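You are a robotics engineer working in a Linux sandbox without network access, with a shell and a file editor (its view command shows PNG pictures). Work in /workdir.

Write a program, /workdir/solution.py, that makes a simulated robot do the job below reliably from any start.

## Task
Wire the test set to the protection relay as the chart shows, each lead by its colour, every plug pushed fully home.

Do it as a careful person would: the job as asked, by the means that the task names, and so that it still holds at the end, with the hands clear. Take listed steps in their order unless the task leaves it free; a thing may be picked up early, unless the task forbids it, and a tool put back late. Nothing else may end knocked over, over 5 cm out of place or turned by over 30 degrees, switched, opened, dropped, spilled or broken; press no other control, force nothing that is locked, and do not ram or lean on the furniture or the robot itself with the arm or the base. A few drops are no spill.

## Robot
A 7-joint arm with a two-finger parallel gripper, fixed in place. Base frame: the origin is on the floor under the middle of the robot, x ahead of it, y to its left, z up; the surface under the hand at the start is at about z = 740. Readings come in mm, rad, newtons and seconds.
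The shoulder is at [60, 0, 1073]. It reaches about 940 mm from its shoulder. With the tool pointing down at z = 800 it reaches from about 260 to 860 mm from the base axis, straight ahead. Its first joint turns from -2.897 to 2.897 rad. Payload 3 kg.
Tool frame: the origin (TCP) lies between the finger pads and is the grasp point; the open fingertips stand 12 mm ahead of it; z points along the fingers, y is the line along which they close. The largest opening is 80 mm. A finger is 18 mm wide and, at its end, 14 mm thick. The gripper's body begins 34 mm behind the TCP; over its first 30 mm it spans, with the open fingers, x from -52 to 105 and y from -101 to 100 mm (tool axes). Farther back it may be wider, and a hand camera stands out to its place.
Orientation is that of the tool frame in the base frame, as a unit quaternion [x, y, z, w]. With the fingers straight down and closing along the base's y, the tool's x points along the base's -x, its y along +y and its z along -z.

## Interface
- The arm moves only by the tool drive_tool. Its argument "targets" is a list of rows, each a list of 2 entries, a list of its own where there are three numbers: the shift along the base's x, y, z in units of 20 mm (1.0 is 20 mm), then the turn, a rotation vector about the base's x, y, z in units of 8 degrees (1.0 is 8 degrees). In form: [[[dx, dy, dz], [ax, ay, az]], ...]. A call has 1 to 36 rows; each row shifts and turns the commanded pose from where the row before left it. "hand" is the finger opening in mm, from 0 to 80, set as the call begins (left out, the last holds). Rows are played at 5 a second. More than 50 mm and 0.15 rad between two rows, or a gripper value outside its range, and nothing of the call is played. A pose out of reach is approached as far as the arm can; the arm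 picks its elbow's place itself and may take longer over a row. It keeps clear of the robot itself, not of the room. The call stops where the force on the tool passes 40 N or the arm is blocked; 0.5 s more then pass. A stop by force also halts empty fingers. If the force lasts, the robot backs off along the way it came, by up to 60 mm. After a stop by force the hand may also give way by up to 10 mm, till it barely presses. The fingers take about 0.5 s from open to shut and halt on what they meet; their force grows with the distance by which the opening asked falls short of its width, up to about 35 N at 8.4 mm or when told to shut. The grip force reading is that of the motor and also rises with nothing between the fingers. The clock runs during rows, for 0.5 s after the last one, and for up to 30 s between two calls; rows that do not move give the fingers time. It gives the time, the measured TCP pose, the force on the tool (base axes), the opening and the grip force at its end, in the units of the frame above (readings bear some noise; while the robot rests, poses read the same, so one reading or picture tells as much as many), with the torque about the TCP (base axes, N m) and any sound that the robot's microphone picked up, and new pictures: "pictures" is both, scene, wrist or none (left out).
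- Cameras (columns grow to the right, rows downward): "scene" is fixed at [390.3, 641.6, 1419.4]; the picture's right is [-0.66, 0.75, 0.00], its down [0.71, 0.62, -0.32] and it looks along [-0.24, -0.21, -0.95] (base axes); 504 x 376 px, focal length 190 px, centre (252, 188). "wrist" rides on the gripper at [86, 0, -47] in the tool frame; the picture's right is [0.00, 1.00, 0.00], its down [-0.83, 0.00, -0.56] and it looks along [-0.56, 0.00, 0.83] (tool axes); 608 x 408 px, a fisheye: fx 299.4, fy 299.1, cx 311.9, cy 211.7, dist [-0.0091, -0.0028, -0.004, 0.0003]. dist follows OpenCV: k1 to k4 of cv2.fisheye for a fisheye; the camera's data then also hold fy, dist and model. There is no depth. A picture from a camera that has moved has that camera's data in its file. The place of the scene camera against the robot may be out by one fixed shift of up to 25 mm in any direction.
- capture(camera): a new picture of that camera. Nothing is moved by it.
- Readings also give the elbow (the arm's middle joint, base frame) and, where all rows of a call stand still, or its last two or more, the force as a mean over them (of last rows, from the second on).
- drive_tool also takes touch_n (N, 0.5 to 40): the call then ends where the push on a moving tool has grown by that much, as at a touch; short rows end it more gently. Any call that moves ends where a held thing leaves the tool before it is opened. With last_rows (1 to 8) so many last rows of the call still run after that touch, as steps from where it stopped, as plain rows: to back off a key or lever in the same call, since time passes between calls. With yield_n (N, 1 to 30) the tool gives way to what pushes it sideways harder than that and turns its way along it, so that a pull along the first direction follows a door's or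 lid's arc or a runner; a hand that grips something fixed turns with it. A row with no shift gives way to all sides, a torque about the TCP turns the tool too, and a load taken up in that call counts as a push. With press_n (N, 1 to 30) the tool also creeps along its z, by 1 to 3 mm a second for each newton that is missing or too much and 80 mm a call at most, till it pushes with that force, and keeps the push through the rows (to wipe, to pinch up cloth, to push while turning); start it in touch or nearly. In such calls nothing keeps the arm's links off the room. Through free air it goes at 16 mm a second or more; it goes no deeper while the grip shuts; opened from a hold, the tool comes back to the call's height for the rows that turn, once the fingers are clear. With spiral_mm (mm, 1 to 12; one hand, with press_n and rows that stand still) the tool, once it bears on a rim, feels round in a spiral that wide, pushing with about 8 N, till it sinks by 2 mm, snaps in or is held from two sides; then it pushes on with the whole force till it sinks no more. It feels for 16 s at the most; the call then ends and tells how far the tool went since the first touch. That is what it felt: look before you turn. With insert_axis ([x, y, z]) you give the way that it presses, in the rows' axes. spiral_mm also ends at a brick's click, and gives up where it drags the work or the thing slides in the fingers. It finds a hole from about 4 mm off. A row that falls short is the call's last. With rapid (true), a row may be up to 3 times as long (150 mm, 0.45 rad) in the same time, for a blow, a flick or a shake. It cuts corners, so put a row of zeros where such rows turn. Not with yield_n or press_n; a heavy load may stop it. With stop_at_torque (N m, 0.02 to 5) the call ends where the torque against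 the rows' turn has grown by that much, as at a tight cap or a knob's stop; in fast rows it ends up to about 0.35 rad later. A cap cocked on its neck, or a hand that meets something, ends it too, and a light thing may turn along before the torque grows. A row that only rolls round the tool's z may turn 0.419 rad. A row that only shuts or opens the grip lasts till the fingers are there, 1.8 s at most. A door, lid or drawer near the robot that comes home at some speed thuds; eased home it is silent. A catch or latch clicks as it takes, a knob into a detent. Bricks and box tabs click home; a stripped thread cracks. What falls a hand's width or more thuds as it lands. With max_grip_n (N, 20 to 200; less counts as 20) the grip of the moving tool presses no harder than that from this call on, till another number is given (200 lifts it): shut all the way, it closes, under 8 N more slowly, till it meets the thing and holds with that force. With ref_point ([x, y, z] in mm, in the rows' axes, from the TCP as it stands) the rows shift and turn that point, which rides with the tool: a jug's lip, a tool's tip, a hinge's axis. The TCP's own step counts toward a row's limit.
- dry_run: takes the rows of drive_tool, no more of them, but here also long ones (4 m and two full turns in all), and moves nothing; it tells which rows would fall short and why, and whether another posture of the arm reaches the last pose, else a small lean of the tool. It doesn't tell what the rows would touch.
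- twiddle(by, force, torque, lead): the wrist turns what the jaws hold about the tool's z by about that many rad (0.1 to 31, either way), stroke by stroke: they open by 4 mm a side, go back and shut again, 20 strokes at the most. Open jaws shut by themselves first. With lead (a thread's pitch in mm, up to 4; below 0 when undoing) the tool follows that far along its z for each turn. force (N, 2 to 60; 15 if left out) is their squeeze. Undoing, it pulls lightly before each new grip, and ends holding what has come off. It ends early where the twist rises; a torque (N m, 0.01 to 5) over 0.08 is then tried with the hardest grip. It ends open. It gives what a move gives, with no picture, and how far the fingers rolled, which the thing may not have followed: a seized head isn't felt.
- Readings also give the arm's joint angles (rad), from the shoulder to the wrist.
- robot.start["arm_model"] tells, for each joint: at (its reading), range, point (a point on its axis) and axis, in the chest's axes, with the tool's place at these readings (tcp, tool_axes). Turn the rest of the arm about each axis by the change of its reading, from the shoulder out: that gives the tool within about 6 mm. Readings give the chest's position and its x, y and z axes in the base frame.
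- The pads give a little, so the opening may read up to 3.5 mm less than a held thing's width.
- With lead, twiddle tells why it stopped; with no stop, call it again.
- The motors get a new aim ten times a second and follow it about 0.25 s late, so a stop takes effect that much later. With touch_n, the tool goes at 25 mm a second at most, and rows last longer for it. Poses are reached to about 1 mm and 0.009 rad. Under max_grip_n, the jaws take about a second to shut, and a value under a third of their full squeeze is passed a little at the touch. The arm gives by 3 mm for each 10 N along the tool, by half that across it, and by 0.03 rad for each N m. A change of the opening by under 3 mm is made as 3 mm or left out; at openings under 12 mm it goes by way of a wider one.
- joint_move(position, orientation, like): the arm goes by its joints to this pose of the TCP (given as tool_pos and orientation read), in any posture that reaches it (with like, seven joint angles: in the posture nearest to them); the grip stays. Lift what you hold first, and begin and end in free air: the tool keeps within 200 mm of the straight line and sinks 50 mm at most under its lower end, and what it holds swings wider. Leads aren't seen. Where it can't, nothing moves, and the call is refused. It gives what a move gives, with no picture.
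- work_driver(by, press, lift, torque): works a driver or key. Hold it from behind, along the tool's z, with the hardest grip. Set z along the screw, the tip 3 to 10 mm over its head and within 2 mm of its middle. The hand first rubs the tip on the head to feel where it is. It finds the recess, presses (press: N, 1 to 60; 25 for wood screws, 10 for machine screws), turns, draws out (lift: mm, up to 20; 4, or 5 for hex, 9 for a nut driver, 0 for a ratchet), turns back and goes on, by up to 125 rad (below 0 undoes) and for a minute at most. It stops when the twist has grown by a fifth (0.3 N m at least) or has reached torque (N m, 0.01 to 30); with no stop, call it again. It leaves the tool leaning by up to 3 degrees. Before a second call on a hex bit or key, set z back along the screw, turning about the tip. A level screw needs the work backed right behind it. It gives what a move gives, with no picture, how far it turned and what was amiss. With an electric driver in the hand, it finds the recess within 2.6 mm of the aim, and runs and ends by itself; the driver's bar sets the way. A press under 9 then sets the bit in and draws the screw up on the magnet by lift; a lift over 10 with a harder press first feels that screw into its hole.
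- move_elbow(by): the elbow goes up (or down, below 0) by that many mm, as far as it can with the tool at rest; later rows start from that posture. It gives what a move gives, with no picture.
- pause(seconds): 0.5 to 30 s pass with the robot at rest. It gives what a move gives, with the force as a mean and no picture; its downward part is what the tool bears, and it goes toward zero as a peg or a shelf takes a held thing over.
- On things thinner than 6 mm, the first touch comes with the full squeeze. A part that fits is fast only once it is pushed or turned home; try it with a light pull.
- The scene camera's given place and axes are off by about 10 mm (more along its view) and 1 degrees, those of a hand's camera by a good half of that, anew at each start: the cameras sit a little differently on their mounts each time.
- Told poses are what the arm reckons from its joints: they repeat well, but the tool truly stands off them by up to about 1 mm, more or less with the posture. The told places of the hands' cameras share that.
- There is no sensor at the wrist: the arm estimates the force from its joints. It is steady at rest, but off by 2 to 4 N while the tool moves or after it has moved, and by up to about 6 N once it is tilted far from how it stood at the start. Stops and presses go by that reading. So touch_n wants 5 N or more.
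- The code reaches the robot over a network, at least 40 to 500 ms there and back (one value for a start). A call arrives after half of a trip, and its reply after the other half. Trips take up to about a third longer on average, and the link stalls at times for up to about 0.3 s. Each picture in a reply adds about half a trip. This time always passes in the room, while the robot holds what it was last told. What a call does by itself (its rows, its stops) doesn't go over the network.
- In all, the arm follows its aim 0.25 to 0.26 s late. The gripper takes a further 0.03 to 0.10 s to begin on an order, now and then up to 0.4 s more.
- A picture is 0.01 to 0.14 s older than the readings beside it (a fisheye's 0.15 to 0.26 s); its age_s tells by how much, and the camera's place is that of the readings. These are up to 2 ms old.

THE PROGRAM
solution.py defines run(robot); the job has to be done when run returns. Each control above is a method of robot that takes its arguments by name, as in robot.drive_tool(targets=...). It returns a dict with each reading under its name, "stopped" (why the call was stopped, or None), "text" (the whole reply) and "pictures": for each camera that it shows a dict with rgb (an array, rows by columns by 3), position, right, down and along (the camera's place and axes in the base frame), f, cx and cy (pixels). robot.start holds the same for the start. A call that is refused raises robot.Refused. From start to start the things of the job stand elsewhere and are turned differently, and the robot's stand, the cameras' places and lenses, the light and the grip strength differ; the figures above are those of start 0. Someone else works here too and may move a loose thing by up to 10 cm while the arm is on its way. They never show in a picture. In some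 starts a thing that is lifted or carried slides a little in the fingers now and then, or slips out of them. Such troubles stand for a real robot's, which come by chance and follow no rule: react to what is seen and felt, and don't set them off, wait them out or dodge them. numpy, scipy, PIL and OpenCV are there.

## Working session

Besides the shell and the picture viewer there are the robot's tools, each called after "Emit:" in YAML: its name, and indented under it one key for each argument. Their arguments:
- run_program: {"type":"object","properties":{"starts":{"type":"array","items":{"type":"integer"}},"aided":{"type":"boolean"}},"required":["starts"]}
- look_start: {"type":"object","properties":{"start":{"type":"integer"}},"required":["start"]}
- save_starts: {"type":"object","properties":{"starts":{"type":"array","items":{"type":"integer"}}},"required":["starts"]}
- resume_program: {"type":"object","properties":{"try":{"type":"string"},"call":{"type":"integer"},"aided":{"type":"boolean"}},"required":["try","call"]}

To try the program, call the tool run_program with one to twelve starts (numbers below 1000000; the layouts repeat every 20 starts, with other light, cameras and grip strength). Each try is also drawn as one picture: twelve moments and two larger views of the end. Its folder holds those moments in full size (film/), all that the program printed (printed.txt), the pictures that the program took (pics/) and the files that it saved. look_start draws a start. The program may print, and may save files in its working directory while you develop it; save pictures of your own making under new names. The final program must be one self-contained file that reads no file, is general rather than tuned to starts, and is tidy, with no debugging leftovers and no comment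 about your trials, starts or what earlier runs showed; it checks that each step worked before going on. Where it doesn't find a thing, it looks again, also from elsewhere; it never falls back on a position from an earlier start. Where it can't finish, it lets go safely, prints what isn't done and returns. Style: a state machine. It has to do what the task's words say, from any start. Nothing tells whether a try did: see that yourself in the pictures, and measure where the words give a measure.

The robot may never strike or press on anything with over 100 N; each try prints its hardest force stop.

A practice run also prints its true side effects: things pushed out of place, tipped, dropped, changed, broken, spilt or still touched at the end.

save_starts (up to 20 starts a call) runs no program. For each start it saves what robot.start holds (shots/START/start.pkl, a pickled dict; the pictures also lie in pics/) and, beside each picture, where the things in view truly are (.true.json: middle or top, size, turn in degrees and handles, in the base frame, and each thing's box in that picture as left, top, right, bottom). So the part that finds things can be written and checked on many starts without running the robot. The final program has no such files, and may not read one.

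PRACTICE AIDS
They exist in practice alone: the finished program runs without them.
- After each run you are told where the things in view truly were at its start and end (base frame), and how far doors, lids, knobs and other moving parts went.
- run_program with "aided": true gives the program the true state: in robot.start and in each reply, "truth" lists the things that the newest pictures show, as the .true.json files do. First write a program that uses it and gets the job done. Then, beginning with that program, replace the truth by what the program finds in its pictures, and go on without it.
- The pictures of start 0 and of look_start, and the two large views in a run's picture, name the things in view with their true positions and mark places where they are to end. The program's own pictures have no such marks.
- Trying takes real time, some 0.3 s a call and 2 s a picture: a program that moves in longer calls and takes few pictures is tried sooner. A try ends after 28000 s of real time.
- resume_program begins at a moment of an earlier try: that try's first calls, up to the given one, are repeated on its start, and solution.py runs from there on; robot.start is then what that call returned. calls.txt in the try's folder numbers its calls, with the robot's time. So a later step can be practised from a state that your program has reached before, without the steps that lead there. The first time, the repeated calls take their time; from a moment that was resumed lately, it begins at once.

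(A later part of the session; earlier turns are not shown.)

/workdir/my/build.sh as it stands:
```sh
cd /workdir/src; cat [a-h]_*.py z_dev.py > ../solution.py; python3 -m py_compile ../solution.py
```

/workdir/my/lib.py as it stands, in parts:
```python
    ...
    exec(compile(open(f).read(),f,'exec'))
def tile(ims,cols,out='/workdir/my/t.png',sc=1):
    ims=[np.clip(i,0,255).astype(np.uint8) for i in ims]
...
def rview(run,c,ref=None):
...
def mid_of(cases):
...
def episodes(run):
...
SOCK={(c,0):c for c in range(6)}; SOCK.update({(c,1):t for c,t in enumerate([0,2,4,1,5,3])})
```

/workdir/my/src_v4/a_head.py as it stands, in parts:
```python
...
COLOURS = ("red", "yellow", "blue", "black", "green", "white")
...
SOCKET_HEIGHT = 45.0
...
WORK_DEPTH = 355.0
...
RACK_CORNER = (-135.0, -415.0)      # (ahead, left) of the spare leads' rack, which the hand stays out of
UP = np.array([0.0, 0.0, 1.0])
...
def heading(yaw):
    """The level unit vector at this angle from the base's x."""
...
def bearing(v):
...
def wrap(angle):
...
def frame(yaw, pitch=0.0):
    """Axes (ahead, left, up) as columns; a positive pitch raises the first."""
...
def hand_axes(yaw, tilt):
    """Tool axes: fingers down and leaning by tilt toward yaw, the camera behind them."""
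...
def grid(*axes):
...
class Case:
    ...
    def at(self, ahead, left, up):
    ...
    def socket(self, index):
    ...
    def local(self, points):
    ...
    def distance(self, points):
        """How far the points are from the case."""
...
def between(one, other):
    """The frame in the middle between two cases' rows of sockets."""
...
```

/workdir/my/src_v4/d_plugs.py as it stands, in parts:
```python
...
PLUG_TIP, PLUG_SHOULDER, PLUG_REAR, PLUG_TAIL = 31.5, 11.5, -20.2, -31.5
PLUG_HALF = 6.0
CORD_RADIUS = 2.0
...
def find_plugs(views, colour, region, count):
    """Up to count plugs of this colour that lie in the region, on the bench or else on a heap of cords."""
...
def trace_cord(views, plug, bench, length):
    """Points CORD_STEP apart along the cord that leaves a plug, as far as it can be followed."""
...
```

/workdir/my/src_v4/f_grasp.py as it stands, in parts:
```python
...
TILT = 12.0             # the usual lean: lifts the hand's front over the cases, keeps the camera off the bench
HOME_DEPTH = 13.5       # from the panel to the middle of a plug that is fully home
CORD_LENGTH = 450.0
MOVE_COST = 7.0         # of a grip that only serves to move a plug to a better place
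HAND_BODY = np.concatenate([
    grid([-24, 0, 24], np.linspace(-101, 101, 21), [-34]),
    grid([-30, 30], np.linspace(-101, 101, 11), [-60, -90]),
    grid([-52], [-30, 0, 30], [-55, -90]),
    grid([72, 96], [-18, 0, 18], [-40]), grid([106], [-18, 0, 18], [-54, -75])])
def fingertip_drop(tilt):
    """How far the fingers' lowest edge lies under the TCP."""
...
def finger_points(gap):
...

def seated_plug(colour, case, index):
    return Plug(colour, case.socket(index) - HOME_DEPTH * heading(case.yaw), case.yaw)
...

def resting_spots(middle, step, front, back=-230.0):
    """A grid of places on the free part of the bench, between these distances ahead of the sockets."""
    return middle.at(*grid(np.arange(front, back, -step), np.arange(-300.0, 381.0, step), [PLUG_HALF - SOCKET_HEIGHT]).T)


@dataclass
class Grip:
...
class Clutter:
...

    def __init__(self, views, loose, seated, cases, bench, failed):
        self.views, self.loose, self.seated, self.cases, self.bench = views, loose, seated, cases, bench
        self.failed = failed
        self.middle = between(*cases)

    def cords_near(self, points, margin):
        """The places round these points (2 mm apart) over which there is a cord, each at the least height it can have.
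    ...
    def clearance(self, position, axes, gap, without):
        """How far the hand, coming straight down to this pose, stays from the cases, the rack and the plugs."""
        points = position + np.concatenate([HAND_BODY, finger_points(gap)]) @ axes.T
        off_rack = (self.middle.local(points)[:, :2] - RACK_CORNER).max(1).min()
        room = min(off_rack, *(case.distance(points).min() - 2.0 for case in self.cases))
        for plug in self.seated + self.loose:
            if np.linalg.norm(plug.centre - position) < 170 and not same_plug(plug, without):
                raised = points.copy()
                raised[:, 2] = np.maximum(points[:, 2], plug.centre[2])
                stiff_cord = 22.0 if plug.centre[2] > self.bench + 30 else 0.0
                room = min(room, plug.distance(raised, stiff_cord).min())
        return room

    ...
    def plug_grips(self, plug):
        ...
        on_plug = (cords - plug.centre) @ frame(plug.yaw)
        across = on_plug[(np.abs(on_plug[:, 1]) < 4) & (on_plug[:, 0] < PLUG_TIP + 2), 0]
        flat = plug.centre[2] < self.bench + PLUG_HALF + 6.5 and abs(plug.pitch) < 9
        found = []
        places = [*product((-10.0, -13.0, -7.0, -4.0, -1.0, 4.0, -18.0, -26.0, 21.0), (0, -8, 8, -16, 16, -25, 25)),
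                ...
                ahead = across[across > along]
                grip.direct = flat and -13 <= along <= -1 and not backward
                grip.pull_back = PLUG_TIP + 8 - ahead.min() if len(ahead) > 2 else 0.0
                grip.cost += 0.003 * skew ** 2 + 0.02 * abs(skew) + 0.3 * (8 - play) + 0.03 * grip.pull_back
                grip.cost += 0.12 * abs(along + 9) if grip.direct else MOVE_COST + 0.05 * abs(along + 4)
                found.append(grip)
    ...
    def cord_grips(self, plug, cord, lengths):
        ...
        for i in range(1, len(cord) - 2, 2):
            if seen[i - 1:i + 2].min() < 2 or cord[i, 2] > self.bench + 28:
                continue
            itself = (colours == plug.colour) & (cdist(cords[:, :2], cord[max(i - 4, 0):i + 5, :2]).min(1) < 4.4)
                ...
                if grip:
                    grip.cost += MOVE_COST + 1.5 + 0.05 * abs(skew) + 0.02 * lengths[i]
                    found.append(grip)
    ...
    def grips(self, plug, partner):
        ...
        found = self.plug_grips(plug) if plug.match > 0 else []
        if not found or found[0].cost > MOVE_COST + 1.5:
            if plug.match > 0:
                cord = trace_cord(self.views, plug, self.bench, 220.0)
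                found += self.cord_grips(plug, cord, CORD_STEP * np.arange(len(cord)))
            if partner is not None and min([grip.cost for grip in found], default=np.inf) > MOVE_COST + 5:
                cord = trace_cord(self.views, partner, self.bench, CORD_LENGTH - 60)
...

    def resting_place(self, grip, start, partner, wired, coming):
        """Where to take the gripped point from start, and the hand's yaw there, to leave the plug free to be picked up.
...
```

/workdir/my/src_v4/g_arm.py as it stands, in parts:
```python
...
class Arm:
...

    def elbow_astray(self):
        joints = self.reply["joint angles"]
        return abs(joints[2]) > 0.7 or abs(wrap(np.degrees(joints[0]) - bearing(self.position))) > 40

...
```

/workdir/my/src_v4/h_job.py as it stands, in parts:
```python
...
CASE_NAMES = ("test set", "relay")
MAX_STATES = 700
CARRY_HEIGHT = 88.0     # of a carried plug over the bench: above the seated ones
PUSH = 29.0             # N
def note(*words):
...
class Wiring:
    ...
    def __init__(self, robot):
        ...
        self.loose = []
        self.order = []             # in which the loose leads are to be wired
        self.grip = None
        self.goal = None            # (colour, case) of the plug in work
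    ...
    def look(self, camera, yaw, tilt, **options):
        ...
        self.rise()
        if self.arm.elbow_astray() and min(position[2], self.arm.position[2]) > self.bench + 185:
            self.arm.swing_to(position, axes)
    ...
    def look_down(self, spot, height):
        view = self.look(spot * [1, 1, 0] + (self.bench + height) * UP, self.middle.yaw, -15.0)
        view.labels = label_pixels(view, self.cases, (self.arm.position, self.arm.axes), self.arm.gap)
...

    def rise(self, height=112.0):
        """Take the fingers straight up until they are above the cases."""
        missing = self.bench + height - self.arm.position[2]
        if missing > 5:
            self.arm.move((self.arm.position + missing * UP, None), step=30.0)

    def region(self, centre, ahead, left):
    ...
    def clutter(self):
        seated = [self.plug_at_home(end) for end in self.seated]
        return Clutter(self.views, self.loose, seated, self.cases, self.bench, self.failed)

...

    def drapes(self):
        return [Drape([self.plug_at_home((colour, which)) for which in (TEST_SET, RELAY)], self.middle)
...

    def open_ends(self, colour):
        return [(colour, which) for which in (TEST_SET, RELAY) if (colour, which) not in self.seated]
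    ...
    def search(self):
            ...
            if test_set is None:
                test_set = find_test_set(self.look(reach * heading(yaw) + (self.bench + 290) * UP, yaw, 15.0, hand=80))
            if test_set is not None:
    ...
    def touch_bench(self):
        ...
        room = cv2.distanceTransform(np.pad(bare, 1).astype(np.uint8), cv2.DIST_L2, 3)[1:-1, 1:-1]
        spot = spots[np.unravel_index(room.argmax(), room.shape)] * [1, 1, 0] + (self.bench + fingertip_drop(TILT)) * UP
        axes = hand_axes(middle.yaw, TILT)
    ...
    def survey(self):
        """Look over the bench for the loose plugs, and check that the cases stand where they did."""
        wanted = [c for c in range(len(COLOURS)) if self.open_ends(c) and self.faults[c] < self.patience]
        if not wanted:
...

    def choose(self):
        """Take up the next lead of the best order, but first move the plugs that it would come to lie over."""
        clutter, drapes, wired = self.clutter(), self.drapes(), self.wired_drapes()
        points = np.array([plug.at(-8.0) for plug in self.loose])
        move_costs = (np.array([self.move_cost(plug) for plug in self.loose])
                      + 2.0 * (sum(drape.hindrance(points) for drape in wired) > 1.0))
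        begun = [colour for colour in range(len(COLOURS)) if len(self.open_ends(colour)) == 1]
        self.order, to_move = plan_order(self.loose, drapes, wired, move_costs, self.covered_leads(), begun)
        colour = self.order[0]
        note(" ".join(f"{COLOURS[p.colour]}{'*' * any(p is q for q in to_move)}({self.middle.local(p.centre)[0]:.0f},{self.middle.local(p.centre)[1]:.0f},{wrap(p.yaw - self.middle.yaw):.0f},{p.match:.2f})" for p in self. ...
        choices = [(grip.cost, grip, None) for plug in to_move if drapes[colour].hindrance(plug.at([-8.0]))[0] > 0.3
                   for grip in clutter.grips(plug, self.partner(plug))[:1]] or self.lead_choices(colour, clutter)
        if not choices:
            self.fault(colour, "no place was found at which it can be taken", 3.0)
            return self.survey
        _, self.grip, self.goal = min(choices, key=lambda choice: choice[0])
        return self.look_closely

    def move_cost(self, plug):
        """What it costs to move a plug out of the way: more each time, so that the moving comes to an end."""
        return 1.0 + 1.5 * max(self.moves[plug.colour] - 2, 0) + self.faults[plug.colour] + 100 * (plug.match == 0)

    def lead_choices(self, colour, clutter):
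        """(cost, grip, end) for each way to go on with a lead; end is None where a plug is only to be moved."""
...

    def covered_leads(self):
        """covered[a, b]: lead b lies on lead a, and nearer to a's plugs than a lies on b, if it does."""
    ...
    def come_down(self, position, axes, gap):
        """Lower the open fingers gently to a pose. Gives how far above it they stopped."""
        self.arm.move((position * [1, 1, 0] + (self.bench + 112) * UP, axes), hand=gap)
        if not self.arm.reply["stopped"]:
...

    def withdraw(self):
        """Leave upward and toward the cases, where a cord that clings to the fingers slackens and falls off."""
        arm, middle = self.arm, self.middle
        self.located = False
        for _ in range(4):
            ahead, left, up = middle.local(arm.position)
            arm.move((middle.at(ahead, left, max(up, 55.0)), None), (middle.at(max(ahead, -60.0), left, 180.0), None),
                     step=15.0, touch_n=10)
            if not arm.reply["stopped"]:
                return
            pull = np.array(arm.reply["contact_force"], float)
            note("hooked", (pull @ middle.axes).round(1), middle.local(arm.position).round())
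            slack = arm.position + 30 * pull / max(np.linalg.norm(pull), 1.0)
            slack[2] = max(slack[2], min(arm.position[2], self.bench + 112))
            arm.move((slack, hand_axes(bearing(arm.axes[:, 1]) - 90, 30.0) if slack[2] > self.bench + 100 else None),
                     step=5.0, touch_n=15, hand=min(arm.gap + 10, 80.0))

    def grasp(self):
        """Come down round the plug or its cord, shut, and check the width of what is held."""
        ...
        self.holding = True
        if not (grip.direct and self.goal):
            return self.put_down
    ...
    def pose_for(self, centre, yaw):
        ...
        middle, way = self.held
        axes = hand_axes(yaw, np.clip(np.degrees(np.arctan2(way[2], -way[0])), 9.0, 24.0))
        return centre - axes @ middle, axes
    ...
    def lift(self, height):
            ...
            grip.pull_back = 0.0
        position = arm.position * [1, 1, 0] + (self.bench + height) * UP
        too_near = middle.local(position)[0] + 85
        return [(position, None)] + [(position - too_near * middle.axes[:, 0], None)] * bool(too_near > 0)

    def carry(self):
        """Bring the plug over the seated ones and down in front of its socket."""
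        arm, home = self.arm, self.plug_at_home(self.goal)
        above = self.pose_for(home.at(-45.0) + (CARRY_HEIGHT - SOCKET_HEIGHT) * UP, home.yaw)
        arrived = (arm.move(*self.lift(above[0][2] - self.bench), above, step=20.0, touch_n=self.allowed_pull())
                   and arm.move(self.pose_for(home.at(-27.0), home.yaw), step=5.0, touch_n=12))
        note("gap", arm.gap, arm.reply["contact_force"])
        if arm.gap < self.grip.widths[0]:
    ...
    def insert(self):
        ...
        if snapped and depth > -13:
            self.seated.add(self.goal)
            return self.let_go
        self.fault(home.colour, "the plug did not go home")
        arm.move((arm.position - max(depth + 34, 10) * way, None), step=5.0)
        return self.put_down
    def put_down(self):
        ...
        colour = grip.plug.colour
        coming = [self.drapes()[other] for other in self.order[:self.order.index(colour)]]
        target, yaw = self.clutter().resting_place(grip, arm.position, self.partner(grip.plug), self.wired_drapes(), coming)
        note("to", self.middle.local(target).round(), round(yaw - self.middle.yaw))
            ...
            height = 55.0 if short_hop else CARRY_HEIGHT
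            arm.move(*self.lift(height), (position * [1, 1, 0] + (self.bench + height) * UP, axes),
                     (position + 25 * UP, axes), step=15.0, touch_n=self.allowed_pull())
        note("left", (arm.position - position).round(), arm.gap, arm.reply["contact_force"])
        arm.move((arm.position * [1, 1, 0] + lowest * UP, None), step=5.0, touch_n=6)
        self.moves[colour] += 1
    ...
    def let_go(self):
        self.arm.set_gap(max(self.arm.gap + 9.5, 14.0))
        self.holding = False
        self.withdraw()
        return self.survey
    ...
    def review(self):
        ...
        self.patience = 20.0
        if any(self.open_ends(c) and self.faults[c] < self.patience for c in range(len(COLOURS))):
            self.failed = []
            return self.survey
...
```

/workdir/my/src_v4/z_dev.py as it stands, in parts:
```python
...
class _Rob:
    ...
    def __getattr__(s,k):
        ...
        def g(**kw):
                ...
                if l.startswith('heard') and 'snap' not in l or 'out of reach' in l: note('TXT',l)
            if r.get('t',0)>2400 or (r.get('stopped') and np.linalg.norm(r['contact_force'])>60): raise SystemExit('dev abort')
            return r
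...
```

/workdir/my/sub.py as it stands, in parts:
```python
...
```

```bash
cd /workdir; cat > src/f_plan.py <<'EOF'


# ---------------------------------------------------------------- the order of the leads

def ramp(value, zero, one):
    return np.clip((value - zero) / (one - zero), 0.0, 1.0)


def blocked_by(home, points):
    """How much (0 to 1) a seated plug keeps the hand's wide body from coming down to these points."""
    ahead, left, _ = np.moveaxis((points - home.centre) @ home.axes, -1, 0)
    return ramp(ahead, -65.0, -30.0) * ramp(np.abs(left), 120.0, 95.0)


class Drape:
    """How a wired lead lies: straight out of both plugs, then in a V with its tip toward the robot."""
    STIFF, LEG = 25.0, 192.0

    def __init__(self, homes, middle):
        self.homes, self.middle = homes, middle
        right, left = sorted((middle.local(home.at(PLUG_TAIL - self.STIFF))[:2] for home in homes), key=lambda p: p[1])
        depth = np.sqrt(max(self.LEG ** 2 - np.sum((left - right) ** 2) / 4, 0.0))
        tip = (left + right) / 2 - [depth, 0.0]
        self.line = np.concatenate([np.linspace(right, tip, 24), np.linspace(tip, left, 24)])

    def hindrance(self, points):
        """How much it is in the way of taking plugs at these points: round them, over them or beside the hand."""
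        places = self.middle.local(points)[:, :2]
        enclosed = places[:, 0] > np.interp(places[:, 1], self.line[:, 1], self.line[:, 0], np.inf, np.inf)
        return (enclosed + ramp(cdist(places, self.line).min(1), 36.0, 16.0)
                + np.max([blocked_by(home, points) for home in self.homes], 0))


def next_lead(loose, drapes, wired, covered):
    """The first lead of the order that leaves none of the loose ones under many wired ones.

    covered[a, b]: lead b lies on lead a.
    """
    leads = sorted({plug.colour for plug in loose})
    points = np.array([plug.at(-8.0) for plug in loose])
    owners = np.equal.outer([plug.colour for plug in loose], leads)
    hinders = np.array([drape.hindrance(points) for drape in drapes]) @ owners
    ranks = np.array(list(permutations(range(len(leads)))))
    before = ranks[:, :, None] < ranks[:, None, :]
    burdens = (before * hinders[leads]).sum(1) + hinders[wired].sum(0)
    costs = (burdens ** 2).sum(1) + 5.0 * (before * covered[np.ix_(leads, leads)]).sum((1, 2))
    note([COLOURS[leads[i]] for i in ranks[costs.argmin()].argsort()], burdens[costs.argmin()].round(1), np.argwhere(covered).tolist())
    return leads[ranks[costs.argmin()].argmin()]


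def second_trouble(first, home, second):
    """What seating a lead's first plug at home does to its second, which follows part of the way."""
    point = second.at(-8.0) + 0.3 * ((home.centre - first.centre) @ home.axes[:, 0]) * home.axes[:, 0]
    ahead, left, _ = (point - home.centre) @ home.axes
    swept_over = left * ((second.centre - first.centre) @ home.axes[:, 1]) < 0
    swung_round = ramp(abs(left), 150.0, 280.0) * ramp(ahead, -100.0, -50.0)
    return (4.0 * ramp(abs(left), 50.0, 25.0) + 2.0 * swept_over + 0.008 * abs(left)
            + 3.0 * (blocked_by(home, point) + swung_round))
EOF
cat > my/e5.py <<'EOF'
import sys; sys.path.insert(0,'/workdir/my')
from sub import sub
sub('/workdir/src/f_grasp.py',
('''HOME_DEPTH = 13.5 ''','''SEATING_TILTS = (9.0, 30.0)     # between which the hand may lean at a socket
HOME_DEPTH = 13.5 '''),
('''MOVE_COST = 7.0         # of a grip that only serves to move a plug to a better place
HAND_BODY = np.concatenate([
    grid([-24, 0, 24], np.linspace(-101, 101, 21), [-34]),
    grid([-30, 30], np.linspace(-101, 101, 11), [-60, -90]),
''','''BODY_CORNER = np.array([24.0, 101.0, -34.0])    # of the flat underside of the hand's body
HAND_UNDERSIDE = grid([-1, 0, 1], np.linspace(-1, 1, 21), [1]) * BODY_CORNER
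HAND_BODY = np.concatenate([
    grid([-30, 30], np.linspace(-101, 101, 11), [-60, -90]),
'''),
('''def seated_plug(''','''def room_under_body(plug, position, axes):
    """How far a plug's top stays from the underside of the hand's body when that comes down to this pose."""
    along = np.linspace(PLUG_TAIL, PLUG_SHOULDER, 12)
    top = plug.at(along) + np.outer(np.interp(along, [PLUG_TAIL, PLUG_REAR], [2.6, PLUG_HALF]), UP)
    points = (top - position) @ axes
    below = (BODY_CORNER[2] - points[:, 2]) / axes[2, 2]
    beside = (np.abs(points + np.outer(below, axes[2])) - BODY_CORNER)[:, :2].max(1) - PLUG_HALF
    return np.maximum(below + 1.0, beside).min()


def seated_plug('''),
('''def resting_spots(middle, step, front, back=-230.0):
    """A grid of places on the free part of the bench, between these distances ahead of the sockets."""
    return middle.at(*grid(np.arange(front, back, -step), np.arange(-300.0, 381.0, step), [PLUG_HALF - SOCKET_HEIGHT]).T)


''',''),
('''cases, bench, failed):
''','''cases, bench, failed, moves):
'''),
('''        self.middle = between(*cases)
''','''        self.middle = between(*cases)
        self.move_costs = 7.0 + 2.0 * np.minimum(moves, 5)      # of a grip that only serves to move a lead's plug
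'''),
('''        points = position + np.concatenate([HAND_BODY, finger_points(gap)]) @ axes.T
        off_rack = (self.middle.local(points)[:, :2] - RACK_CORNER).max(1).min()
        room = min(off_rack, *(case.distance(points).min() - 2.0 for case in self.cases))
''','''        points = position + np.concatenate([HAND_BODY, finger_points(gap)]) @ axes.T
        whole = np.concatenate([points, position + HAND_UNDERSIDE @ axes.T])
        off_rack = (self.middle.local(whole)[:, :2] - RACK_CORNER).max(1).min()
        room = min(off_rack, *(case.distance(whole).min() - 2.0 for case in self.cases))
'''),
('''                stiff_cord = 22.0 if plug.centre[2] > self.bench + 30 else 0.0
                room = min(room, plug.distance(raised, stiff_cord).min())
''','''                stiff_cord = 22.0 if plug.centre[2] > self.bench + 30 else 0.0
                room = min(room, plug.distance(raised, stiff_cord).min(), room_under_body(plug, position, axes))
'''),
('''(np.abs(on_plug[:, 1]) < 4)''','''(np.abs(on_plug[:, 1]) < 7)'''),
('''        flat = plug.centre[2] < self.bench + PLUG_HALF + 6.5 and abs(plug.pitch) < 9
''','''        awry = 1.5 * (max(plug.centre[2] - self.bench - PLUG_HALF - 5, 0) + max(abs(plug.pitch) - 7, 0))
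        move_cost = self.move_costs[plug.colour]
'''),
('''                grip.direct = flat and -13 <= along <= -1 and not backward
''','''                askew = awry + 0.5 * abs(tilt - plug.pitch - np.clip(tilt - plug.pitch, *SEATING_TILTS))
                grip.direct = askew < move_cost and -13 <= along <= -1 and not backward
'''),
('''0.12 * abs(along + 9) if grip.direct else MOVE_COST + 0.05 * abs(along + 4)''','''askew + 0.12 * abs(along + 9) if grip.direct else move_cost + 0.05 * abs(along + 4)'''),
('''            if seen[i - 1:i + 2].min() < 2 or cord[i, 2] > self.bench + 28:
''','''            if seen[i - 1:i + 2].min() < 2 or cord[i, 2] > self.bench + 28 or np.ptp(cord[max(i - 3, 0):i + 4, 2]) > 12:
'''),
('''grip.cost += MOVE_COST + 1.5 + 0.05''','''grip.cost += self.move_costs[plug.colour] + 1.5 + 0.05'''),
('''        if not found or found[0].cost > MOVE_COST + 1.5:
''','''        move_cost = self.move_costs[plug.colour]
        if not found or found[0].cost > move_cost + 1.5:
'''),
('''default=np.inf) > MOVE_COST + 5:''','''default=np.inf) > move_cost + 5:'''),
)
s=open('/workdir/src/f_grasp.py').read()
s=s[:s.index('    def resting_place')]+'''    def resting_place(self, grip, start, partner):
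        """Where to take the gripped point from start, and the hand's yaw there, to leave the plug free to be picked up.

        That is near where it lay, since a springy lead that is moved far takes its other end and its neighbours along.
        A plug that is held by its cord trails behind. partner: the lead's other plug, if that is known.
        """
        plug, middle = grip.plug, self.middle
        targets = middle.at(*grid(np.arange(-80.0, 30.0 - WORK_DEPTH, -10.0), np.arange(-320.0, 381.0, 10.0), [0.0]).T)
        targets[:, 2] = self.bench + (CORD_RADIUS if grip.on_cord else PLUG_HALF)
        shifts = np.linalg.norm((targets - grip.point)[:, :2], axis=1)
        if grip.on_cord:
            span = np.linalg.norm((plug.centre - grip.point)[:2])
            ways = (plug.centre - targets) * [1, 1, 0]
            pulled = np.linalg.norm(ways, axis=1) - span
            yaws = np.degrees(np.arctan2(ways[:, 1], ways[:, 0]))
            hands = middle.yaw + np.clip(wrap(grip.yaw - middle.yaw) + wrap(yaws - bearing(plug.centre - grip.point)), -80, 120)
            costs = 0.3 * np.maximum(35 - pulled, 0) + 0.04 * (shifts - pulled)
        else:
            span = -grip.along
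            backward = abs(wrap(grip.yaw - plug.yaw)) > 90
            hands = np.full(len(targets), middle.yaw + 125.0 * backward)
            yaws = hands + 180.0 * backward
            costs = 0.005 * np.linalg.norm((targets - start)[:, :2], axis=1)
        centres = targets + span * heading(yaws)
        ahead, left, _ = middle.local(centres).T
        turned = np.abs(wrap(yaws - middle.yaw))
        costs += (0.025 * shifts + 0.2 * np.maximum(ahead + 85 + 0.7 * np.minimum(turned, 60) * (np.abs(left) < 330), 0)
                  + 0.1 * np.maximum(-240 - ahead, 0) + 0.05 * np.maximum(turned - 60, 0)
                  + 0.1 * np.maximum(380 - np.linalg.norm(targets[:, :2], axis=1), 0))
        for other in self.loose:
            side = middle.local(other.centre)[1]
            costs += 1.5 * (not same_plug(other, plug)) * ((left - side) * (middle.local(plug.centre)[1] - side) < 0)
        if any(same_plug(other, partner) for other in self.seated):
            costs += 0.3 * np.maximum(np.linalg.norm(targets - partner.centre, axis=1) - CORD_LENGTH - grip.along + 30, 0)
        best = np.argsort(costs)[:400]
        cords, colours = self.cords_near(np.concatenate([centres[best], [plug.centre]]), 45.0)
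        cords = cords[colours != plug.colour]
        if partner is not None:
            cords = np.concatenate([cords] + 5 * [trace_cord(self.views, partner, self.bench, 100.0)])
        for i in best:
            x, y, _ = ((cords - centres[i]) @ frame(yaws[i])).T
            costs[i] += 0.08 * np.sum((np.abs(x + 8) < 18) & (np.abs(y) < 27)) + 0.06 * np.sum((np.abs(x) < 35) & (np.abs(y) < 8))
            passed = np.linspace(plug.centre, centres[i], 30)
            costs[i] += 0.06 * np.sum(cdist(cords[:, :2], passed[:, :2]).min(1) < 5)
            costs[i] += 50 * (self.clearance(targets[i] + 9 * UP, hand_axes(hands[i], grip.tilt), 24.0, plug) < 3)
            costs[i] += sum(20 for other in self.loose if not same_plug(other, plug)
                            and other.distance(centres[i] + np.outer([-25, -10, 5, 25], heading(yaws[i]))).min() < 24)
        i = best[costs[best].argmin()]
        return targets[i], hands[i]
'''
open('/workdir/src/f_grasp.py','w').write(s)

sub('/workdir/src/g_arm.py',
('''    def elbow_astray(self):
        joints = self.reply["joint angles"]
        return abs(joints[2]) > 0.7 or abs(wrap''','''    def posture_astray(self):
        """Whether the elbow has swung aside or the wrist has flipped over."""
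        joints = self.reply["joint angles"]
        return abs(joints[2]) > 0.7 or abs(joints[4]) > 1.9 or abs(wrap'''))

s=open('/workdir/src/h_job.py').read()
a=s.index('    def choose(self):'); b=s.index('    def covered_leads')
s=s[:a]+'''    def choose(self):
        """Go on with a lead that is begun, or take up the next; pick the plug to take and the socket that it goes to."""
        note(" ".join(f"{COLOURS[p.colour]}({self.middle.local(p.centre)[0]:.0f},{self.middle.local(p.centre)[1]:.0f},{wrap(p.yaw - self.middle.yaw):.0f},{p.match:.2f})" for p in self.loose))
        begun = [plug.colour for plug in self.loose if len(self.open_ends(plug.colour)) == 1]
        if begun:
            colour = min(begun, key=lambda c: self.faults[c] // 4)
        else:
            drapes = [Drape([self.plug_at_home((c, which)) for which in (TEST_SET, RELAY)], self.middle) for c in LEADS]
            colour = next_lead(self.loose, drapes, [c for c in LEADS if not self.open_ends(c)], self.covered_leads())
        clutter = self.clutter()
        plugs = [plug for plug in self.loose if plug.colour == colour]
        choices = []
        for plug in plugs:
            for grip, end in product(clutter.grips(plug, self.partner(plug))[:1], self.open_ends(colour)):
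                trouble = sum(second_trouble(plug, self.plug_at_home(end), other) for other in plugs if other is not plug)
                choices.append((grip.cost + trouble, grip, end))
        if not choices:
            self.fault(colour, "no place was found at which it can be taken", 3.0)
            return self.survey
        _, self.grip, self.goal = min(choices, key=lambda choice: choice[0])
        return self.look_closely

'''+s[b:]
a=s.index('    def drapes(self):'); b=s.index('    def open_ends')
s=s[:a]+s[b:]
a=s.index('    def withdraw(self):'); b=s.index('    def grasp(self):')
s=s[:a]+'''    def withdraw(self):
        """Leave straight up. Above the cases the fingers open wide, so that a cord that lies on one of them drops off."""
        arm = self.arm
        self.located = False
        for side in (20.0, -40.0, 40.0, -40.0, 20.0):
            if (arm.move((self.over(arm.position, max(CLEAR_HEIGHT, arm.position[2] - self.bench)), None), step=15.0, touch_n=10)
                    and arm.move((self.over(arm.position, 210.0), None), step=15.0, touch_n=10, hand=80)):
                return
            pull = np.array(arm.reply["contact_force"], float)
            note("hooked", (pull @ self.middle.axes).round(1), self.middle.local(arm.position).round())
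            if arm.position[2] < self.bench + CLEAR_HEIGHT - 10:
                arm.move((arm.position + np.clip(pull, -8, 8), None), step=3.0, touch_n=10, hand=min(arm.gap + 12, 80.0))
            else:
                slack = self.over(arm.position + 3 * np.clip(pull, -10, 10) + side * arm.axes[:, 1], CLEAR_HEIGHT)
                arm.move((slack, hand_axes(bearing(arm.axes[:, 1]) - 90, 30.0)), step=10.0, touch_n=12, hand=80)

'''+s[b:]
open('/workdir/src/h_job.py','w').write(s)
sub('/workdir/src/h_job.py',
('''MAX_STATES = 700
''','''LEADS = range(len(COLOURS))
MAX_STATES = 700
CLEAR_HEIGHT = 110.0    # of the TCP over the bench, at which the fingers are above the cases
'''),
('''        self.order = []             # in which the loose leads are to be wired
''',''),
('self.arm.elbow_astray()','self.arm.posture_astray()'),
('''    def rise(self, height=112.0):
        """Take the fingers straight up until they are above the cases."""
        missing = self.bench + height - self.arm.position[2]
        if missing > 5:
            self.arm.move((self.arm.position + missing * UP, None), step=30.0)
''','''    def over(self, point, height):
        """The place at this height over the bench that lies straight above or below a point."""
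        return np.array([point[0], point[1], self.bench + height])

    def rise(self, height=CLEAR_HEIGHT):
        if self.arm.position[2] < self.bench + height - 5:
            self.arm.move((self.over(self.arm.position, height), None), step=30.0)
'''),
('spot * [1, 1, 0] + (self.bench + height) * UP, self.middle.yaw','self.over(spot, height), self.middle.yaw'),
('self.bench, self.failed)','self.bench, self.failed, self.moves)'),
('reach * heading(yaw) + (self.bench + 290) * UP','self.over(reach * heading(yaw), 290.0)'),
('spots[np.unravel_index(room.argmax(), room.shape)] * [1, 1, 0] + (self.bench + fingertip_drop(TILT)) * UP','self.over(spots[np.unravel_index(room.argmax(), room.shape)], fingertip_drop(TILT))'),
('[c for c in range(len(COLOURS)) if self.open_ends(c) and','[c for c in LEADS if self.open_ends(c) and'),
('for c in range(len(COLOURS))):\n            self.failed','for c in LEADS):\n            self.failed'),
('(position * [1, 1, 0] + (self.bench + 112) * UP, axes), hand=gap','(self.over(position, CLEAR_HEIGHT), axes), hand=gap'),
('if not (grip.direct and self.goal):','if not grip.direct:'),
('-way[0])), 9.0, 24.0))','-way[0])), *SEATING_TILTS))'),
('position = arm.position * [1, 1, 0] + (self.bench + height) * UP\n','position = self.over(arm.position, height)\n'),
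('''    def carry(self):
        """Bring the plug over the seated ones and down in front of its socket."""
''','''    def overhead(self, position, tether):
        """The place above this one at which a lead that is seated at one end hangs free of the bench, yet is not taut."""
        span = np.linalg.norm((position - tether.centre)[:2])
        height = SOCKET_HEIGHT + np.sqrt(max((CORD_LENGTH - 75) ** 2 - span ** 2, 0.0))
        return self.over(position, np.clip(height, position[2] - self.bench, 320.0))

    def carry(self):
        """Bring the plug over the seated ones and down in front of its socket.

        A lead's second plug goes high, so that its cord is lifted over the other leads and does not sweep them along.
        """
'''),
('''        arrived = (arm.move(*self.lift(above[0][2] - self.bench), above, step=20.0, touch_n=self.allowed_pull())
                   and arm.move(self.pose_for(home.at(-27.0), home.yaw), step=5.0, touch_n=12))
''','''        height, tether, arrived = above[0][2] - self.bench, self.seated_end(home.colour), False
        if tether is not None and self.faults[home.colour] < 2:
            start = self.lift(height)
            high = [(self.overhead(position, tether), above[1]) for position in (start[-1][0], above[0])]
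            arrived = arm.move(*start, *high, above, step=20.0, touch_n=9)
            note("high", arrived, self.middle.local(arm.position).round(), arm.reply["contact_force"])
        arrived = ((arrived or arm.move(*self.lift(height), above, step=20.0, touch_n=self.allowed_pull()))
                   and arm.move(self.pose_for(home.at(-27.0), home.yaw), step=5.0, touch_n=12))
'''),
('''            self.seated.add(self.goal)
            return self.let_go
''','''            self.seated.add(self.goal)
            self.moves[home.colour] = 0
            return self.let_go
'''),
('''        coming = [self.drapes()[other] for other in self.order[:self.order.index(colour)]]
''',''),
('self.partner(grip.plug), self.wired_drapes(), coming)','self.partner(grip.plug))'),
('(position * [1, 1, 0] + (self.bench + height) * UP, axes),','(self.over(position, height), axes),'),
('arm.move((arm.position * [1, 1, 0] + lowest * UP, None), step=5.0, touch_n=6)','arm.move((self.over(arm.position, lowest - self.bench), None), step=5.0, touch_n=6)'),
('''        self.arm.set_gap(max(self.arm.gap + 9.5, 14.0))
        self.holding = False
''','''        """Open the fingers, draw them back from a panel that they are close to, and leave."""
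        arm = self.arm
        arm.set_gap(max(arm.gap + 9.5, 14.0))
        self.holding = False
        for case in self.cases:
            if case.distance(arm.position) < 20:
                arm.move((arm.position - (24 - case.distance(arm.position)) * heading(case.yaw), None), step=4.0, touch_n=10)
'''),
)
EOF
python3 my/e5.py && sh my/build.sh && python3 -c "import solution" 
cat > my/t27.py <<'EOF'
from lib import *
import lib; lib.note=lambda *w: print('   ',*w)
for run in sys.argv[2:]:
  for ep in episodes(run)[:int(sys.argv[1])]:
    vs=[rview(run,c) for c in ep[:3]]; m=mid_of(vs[0].cases); d=vs[0].d
    class R: start={}
    j=Wiring(R); j.cases=vs[0].cases; j.bench=vs[0].bench; j.views=vs; j.sockets=SOCK; j.seated=set(d['seated'])
    t=time.time()
    region=j.region(m.centre,(-355,150),(-430,430)); j.loose=[p for c in range(6) if j.open_ends(c) for p in find_plugs(vs,c,region,len(j.open_ends(c)))]
    t1=time.time()
    print(run,ep[0],'moved',j.cases_moved())
    if not j.loose: continue
    s=j.choose(); t2=time.time()
    g=j.grip
    if g is None: print('none'); continue
    print('  ->',s.__name__,COLOURS[g.plug.colour],m.local(g.plug.centre).round(),j.goal,round(g.cost,1),g.direct,g.along,round(wrap(g.yaw-g.plug.yaw)),g.tilt,g.pull_back)
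    if not g.direct:
      tg,y=j.clutter().resting_place(g,g.position,j.partner(g.plug))
      print('  rest',m.local(tg).round(),round(y-m.yaw),f'{t1-t:.1f} {t2-t1:.1f} {time.time()-t2:.1f}')
EOF
nproc; cd my; for s in 3 5 6 7 8 9 10 11 12 13 14 15; do python3 t27.py 1 013_start$s > /tmp/o_$s.txt 2>&1 & if (( $(jobs -r | wc -l) >= 4 )); then wait -n; fi; done; wait; for s in 3 5 6 7 8 9 10 11 12 13 14 15; do cat /tmp/o_$s.txt; done
```

```text
2
013_start3 20 moved False
    red(-143,-43,-6,0.92) red(-138,2,-6,0.91) yellow(-26,359,6,0.87) yellow(-21,314,6,0.87) blue(-74,-186,-3,0.94) blue(-72,-141,-3,0.93) black(-54,214,-2,0.84) black(-56,169,-2,0.83) green(-98,-235,-14,0.93) green(-109,-278,-14,0.90) white(-94,105,5,0.87) white(-90,60,5,0.85)
    ['red', 'white', 'black', 'blue', 'yellow', 'green'] [0.  1.  2.3 3.7 0.  2. ] []
  -> look_closely red [-143.  -43.  -41.] (0, 1) 0.2 True -10.0 0 12.0 0.0
013_start5 13 moved False
    red(-97,-81,2,0.93) red(-98,-36,1,0.93) yellow(-71,278,-8,0.90) yellow(-77,234,-8,0.87) blue(-117,-181,5,0.95) blue(-155,-137,-9,0.93) black(-101,122,-1,0.84) black(-107,167,8,0.82) green(-142,-216,-11,0.94) green(-153,-264,-13,0.93) white(-115,22,-9,0.91) white(-99,63,-5,0.89)
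    ['white', 'red', 'black', 'yellow', 'green', 'blue'] [2. 1. 2. 3. 0. 0.] [[2, 4], [3, 5]]
  -> look_closely white [-115.   22.  -37.] (5, 1) 0.2 True -10.0 0 12.0 0.0
013_start6 17 moved False
    red(-141,-73,-9,0.94) red(-147,-34,-6,0.94) yellow(-58,279,-6,0.87) yellow(-63,234,-7,0.87) blue(-158,-110,12,0.94) blue(-124,-157,4,0.93) black(-111,101,1,0.84) black(-112,145,1,0.83) green(-130,-260,-26,0.93) green(-112,-219,-26,0.93) white(-74,8,6,0.88) white(-71,53,4,0.86)
    ['white', 'red', 'black', 'yellow', 'blue', 'green'] [3.  1.8 1.1 2.5 0.  0. ] [[0, 5], [4, 2]]
  -> look_closely white [-74.   8. -37.] (5, 1) 0.2 True -10.0 0 12.0 0.0
013_start7 14 moved False
    red(-113,-54,1,0.93) red(-113,-9,2,0.93) yellow(-82,314,-6,0.86) yellow(-88,268,-6,0.85) blue(-113,-173,-4,0.94) blue(-111,-128,-4,0.94) black(-85,130,39,0.85) black(-96,161,29,0.84) green(-148,-275,16,0.94) green(-160,-232,16,0.94) white(-64,74,8,0.90) white(-63,32,9,0.87)
    ['red', 'white', 'black', 'yellow', 'blue', 'green'] [0.  0.  2.  2.3 0.  2.2] [[3, 5]]
  -> look_closely red [-113.  -54.  -38.] (0, 1) 0.1 True -10.0 0 12.0 0.0
013_start8 14 moved False
    red(-128,-21,18,0.94) red(-114,-64,18,0.94) yellow(-62,293,6,0.88) yellow(-66,338,6,0.87) blue(-67,-145,11,0.94) blue(-68,-187,10,0.92) black(-81,161,-2,0.90) black(-80,206,-2,0.89) green(-113,-287,-7,0.94) green(-109,-243,-4,0.92) white(-80,38,-12,0.92) white(-70,81,-12,0.87)
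    ['red', 'white', 'black', 'blue', 'yellow', 'green'] [0.  0.9 2.1 3.  0.  2. ] [[4, 2]]
  -> look_closely red [-128.  -21.  -40.] (0, 0) 0.3 True -10.0 0 12.0 0.0
013_start9 13 moved False
    red(-92,-69,-11,0.93) red(-95,-25,-13,0.91) yellow(8,303,32,0.87) yellow(-18,341,30,0.84) blue(-138,-149,31,0.93) blue(-117,-187,25,0.93) black(-101,114,-34,0.79) black(-80,151,-37,0.76) green(-115,-262,-2,0.94) green(-113,-303,-4,0.91) white(-81,25,3,0.86) white(-72,69,3,0.85)
    ['red', 'white', 'black', 'yellow', 'blue', 'green'] [0.  1.6 0.  2.  0.  2.4] [[3, 1], [4, 2], [5, 0]]
  -> look_closely red [-95. -25. -40.] (0, 1) 0.3 True -10.0 0 12.0 0.0
013_start10 14 moved False
    red(-101,-6,20,0.95) red(-62,-51,21,0.93) yellow(-76,217,4,0.86) yellow(-79,262,4,0.85) blue(-74,-165,-6,0.92) blue(-72,-143,-11,0.91) black(-52,135,-2,0.86) black(-50,180,-2,0.84) green(-136,-260,25,0.94) green(-155,-219,25,0.94) white(-114,57,-10,0.90) white(-106,101,-10,0.88)
    ['red', 'white', 'black', 'blue', 'yellow', 'green'] [0.  1.2 3.8 2.9 0.  2.1] [[0, 2]]
  -> look_closely red [-62. -51. -39.] (0, 1) 0.3 True -10.0 0 12.0 0.0
013_start11 14 moved False
    red(-150,-41,32,0.93) red(-137,-76,27,0.92) yellow(-87,238,13,0.85) yellow(-96,282,13,0.82) blue(-114,-160,6,0.92) blue(-123,-200,5,0.92) black(-111,145,8,0.83) black(-118,189,8,0.81) green(-69,-255,-13,0.90) green(-64,-301,-13,0.86) white(-85,66,15,0.87) white(-73,23,16,0.87)
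    ['red', 'white', 'black', 'yellow', 'green', 'blue'] [0.  1.  1.3 2.4 0.  2. ] [[2, 0], [2, 4]]
  -> look_closely red [-150.  -41.  -39.] (0, 1) 0.4 True -10.0 0 12.0 0.0
013_start12 13 moved False
    red(-112,-81,1,0.95) red(-118,-39,1,0.94) yellow(-107,247,33,0.88) yellow(-136,284,33,0.84) blue(-95,-143,14,0.94) blue(-84,-186,14,0.93) black(-101,145,-10,0.86) black(-90,188,-13,0.86) green(-94,-270,31,0.94) green(-71,-308,31,0.92) white(-66,5,7,0.90) white(-69,49,13,0.89)
    ['white', 'red', 'black', 'yellow', 'blue', 'green'] [2.  0.  1.  3.2 0.  0. ] [[0, 5], [3, 1]]
  -> look_closely white [-66.   5. -39.] (5, 1) 0.2 True -10.0 0 12.0 0.0
013_start13 13 moved False
    red(-104,-17,-12,0.93) red(-101,-55,-12,0.92) yellow(-98,267,21,0.88) yellow(-95,227,25,0.87) blue(-109,-112,14,0.93) blue(-98,-155,14,0.93) black(-93,111,-1,0.81) black(-80,155,-9,0.79) green(-91,-236,5,0.90) green(-87,-281,5,0.87) white(-76,69,0,0.85) white(-77,24,0,0.85)
    ['red', 'white', 'black', 'blue', 'yellow', 'green'] [0.  0.6 2.8 2.1 0.  2.3] [[3, 1], [5, 0]]
  -> look_closely red [-101.  -55.  -38.] (0, 1) 0.2 True -10.0 0 12.0 0.0
013_start14 13 moved False
    red(-155,-58,-16,0.93) red(-143,-15,-16,0.93) yellow(-109,202,-0,0.86) yellow(-109,247,-0,0.86) blue(-118,-171,-17,0.95) blue(-105,-128,-17,0.94) black(-111,122,-2,0.91) black(-110,167,-1,0.86) green(-88,-243,-15,0.93) green(-99,-287,-15,0.91) white(-65,46,6,0.91) white(-60,2,7,0.91)
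    ['white', 'red', 'black', 'yellow', 'blue', 'green'] [3. 1. 2. 3. 0. 0.] [[0, 5]]
  -> look_closely white [-60.   2. -37.] (5, 1) 0.2 True -10.0 0 12.0 0.0
013_start15 14 moved False
    red(-99,-90,5,0.94) red(-98,-46,12,0.93) yellow(-65,265,8,0.85) yellow(-57,222,4,0.84) blue(-53,-184,-4,0.94) blue(-52,-139,-3,0.94) black(-82,132,-10,0.86) black(-75,171,-5,0.84) green(-65,-264,-21,0.93) green(-81,-307,-21,0.92) white(-121,42,1,0.91) white(-122,87,1,0.88)
    ['white', 'red', 'black', 'blue', 'yellow', 'green'] [2.  3.7 4.6 2.1 0.3 0. ] [[2, 0], [3, 1]]
  -> look_closely white [-121.   42.  -38.] (5, 0) 0.1 True -10.0 0 12.0 0.0
```

```bash
cd /workdir; for d in runs/013_start* runs/014_start*; do echo $d $(tail -1 $d/printed.txt) $(tail -1 $d/notes.txt | cut -c1-20) $(stat -c %y $d/rec/$(ls $d/rec | head -1) | cut -c12-19) $(stat -c %y $d/notes.txt | cut -c12-19); done; python3 - <<'EOF'
import sys; sys.path.insert(0,'/workdir/my')
from sub import sub
sub('/workdir/src/f_plan.py',('4.0 * ramp(abs(left), 50.0, 25.0) + 2.0 * swept_over + 0.008','2.5 * ramp(abs(left), 50.0, 20.0) + 2.0 * swept_over + 0.013'))
EOF
sh my/build.sh
```

```text
runs/013_start10 wall 1709 [266 687s] !! All si 04:32:58 05:01:21
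runs/013_start11 wall 1691 [244 647s] !! All si 04:32:35 05:00:42
runs/013_start12 wall 5129 [691 1744s] !! Not d 04:32:34 05:57:59
runs/013_start13 wall 2351 [317 796s] !! All si 04:32:37 05:11:43
runs/013_start14 wall 3066 [585 1310s] !! Not d 04:32:37 05:23:38
runs/013_start15 wall 10101 [1128 3022s] !! Not 04:33:19 07:21:34
runs/013_start3 wall 1543 [257 654s] !! All si 04:32:56 04:58:35
runs/013_start5 wall 2660 [431 950s] !! Not do 04:33:15 05:17:31
runs/013_start6 wall 4593 [833 1957s] !! Not d 04:33:17 05:49:47
runs/013_start7 wall 9373 [1159 3189s] !! Not 04:33:20 07:09:27
runs/013_start8 wall 1883 [275 740s] !! All si 04:32:52 05:04:11
runs/013_start9 wall 6129 [790 1931s] !! Not d 04:32:54 06:14:59
runs/014_start14 wall 1992 [268 989s] !! All si 08:03:38 08:36:46
runs/014_start15 wall 5038 [500 1784s] !! All s 08:03:37 09:27:31
runs/014_start6 wall 2447 [309 1210s] !! All s 08:03:36 08:44:20
runs/014_start9 wall 4474 [554 1886s] !! Not d 08:03:36 09:18:07
```

```bash
cd /workdir; sed -i "s/r.get('t',0)>2400/r.get('t',0)>1700/" src/z_dev.py; sh my/build.sh; cp -r src my/src_v5; python3 -c "import solution"
```

```text
(no output)
```

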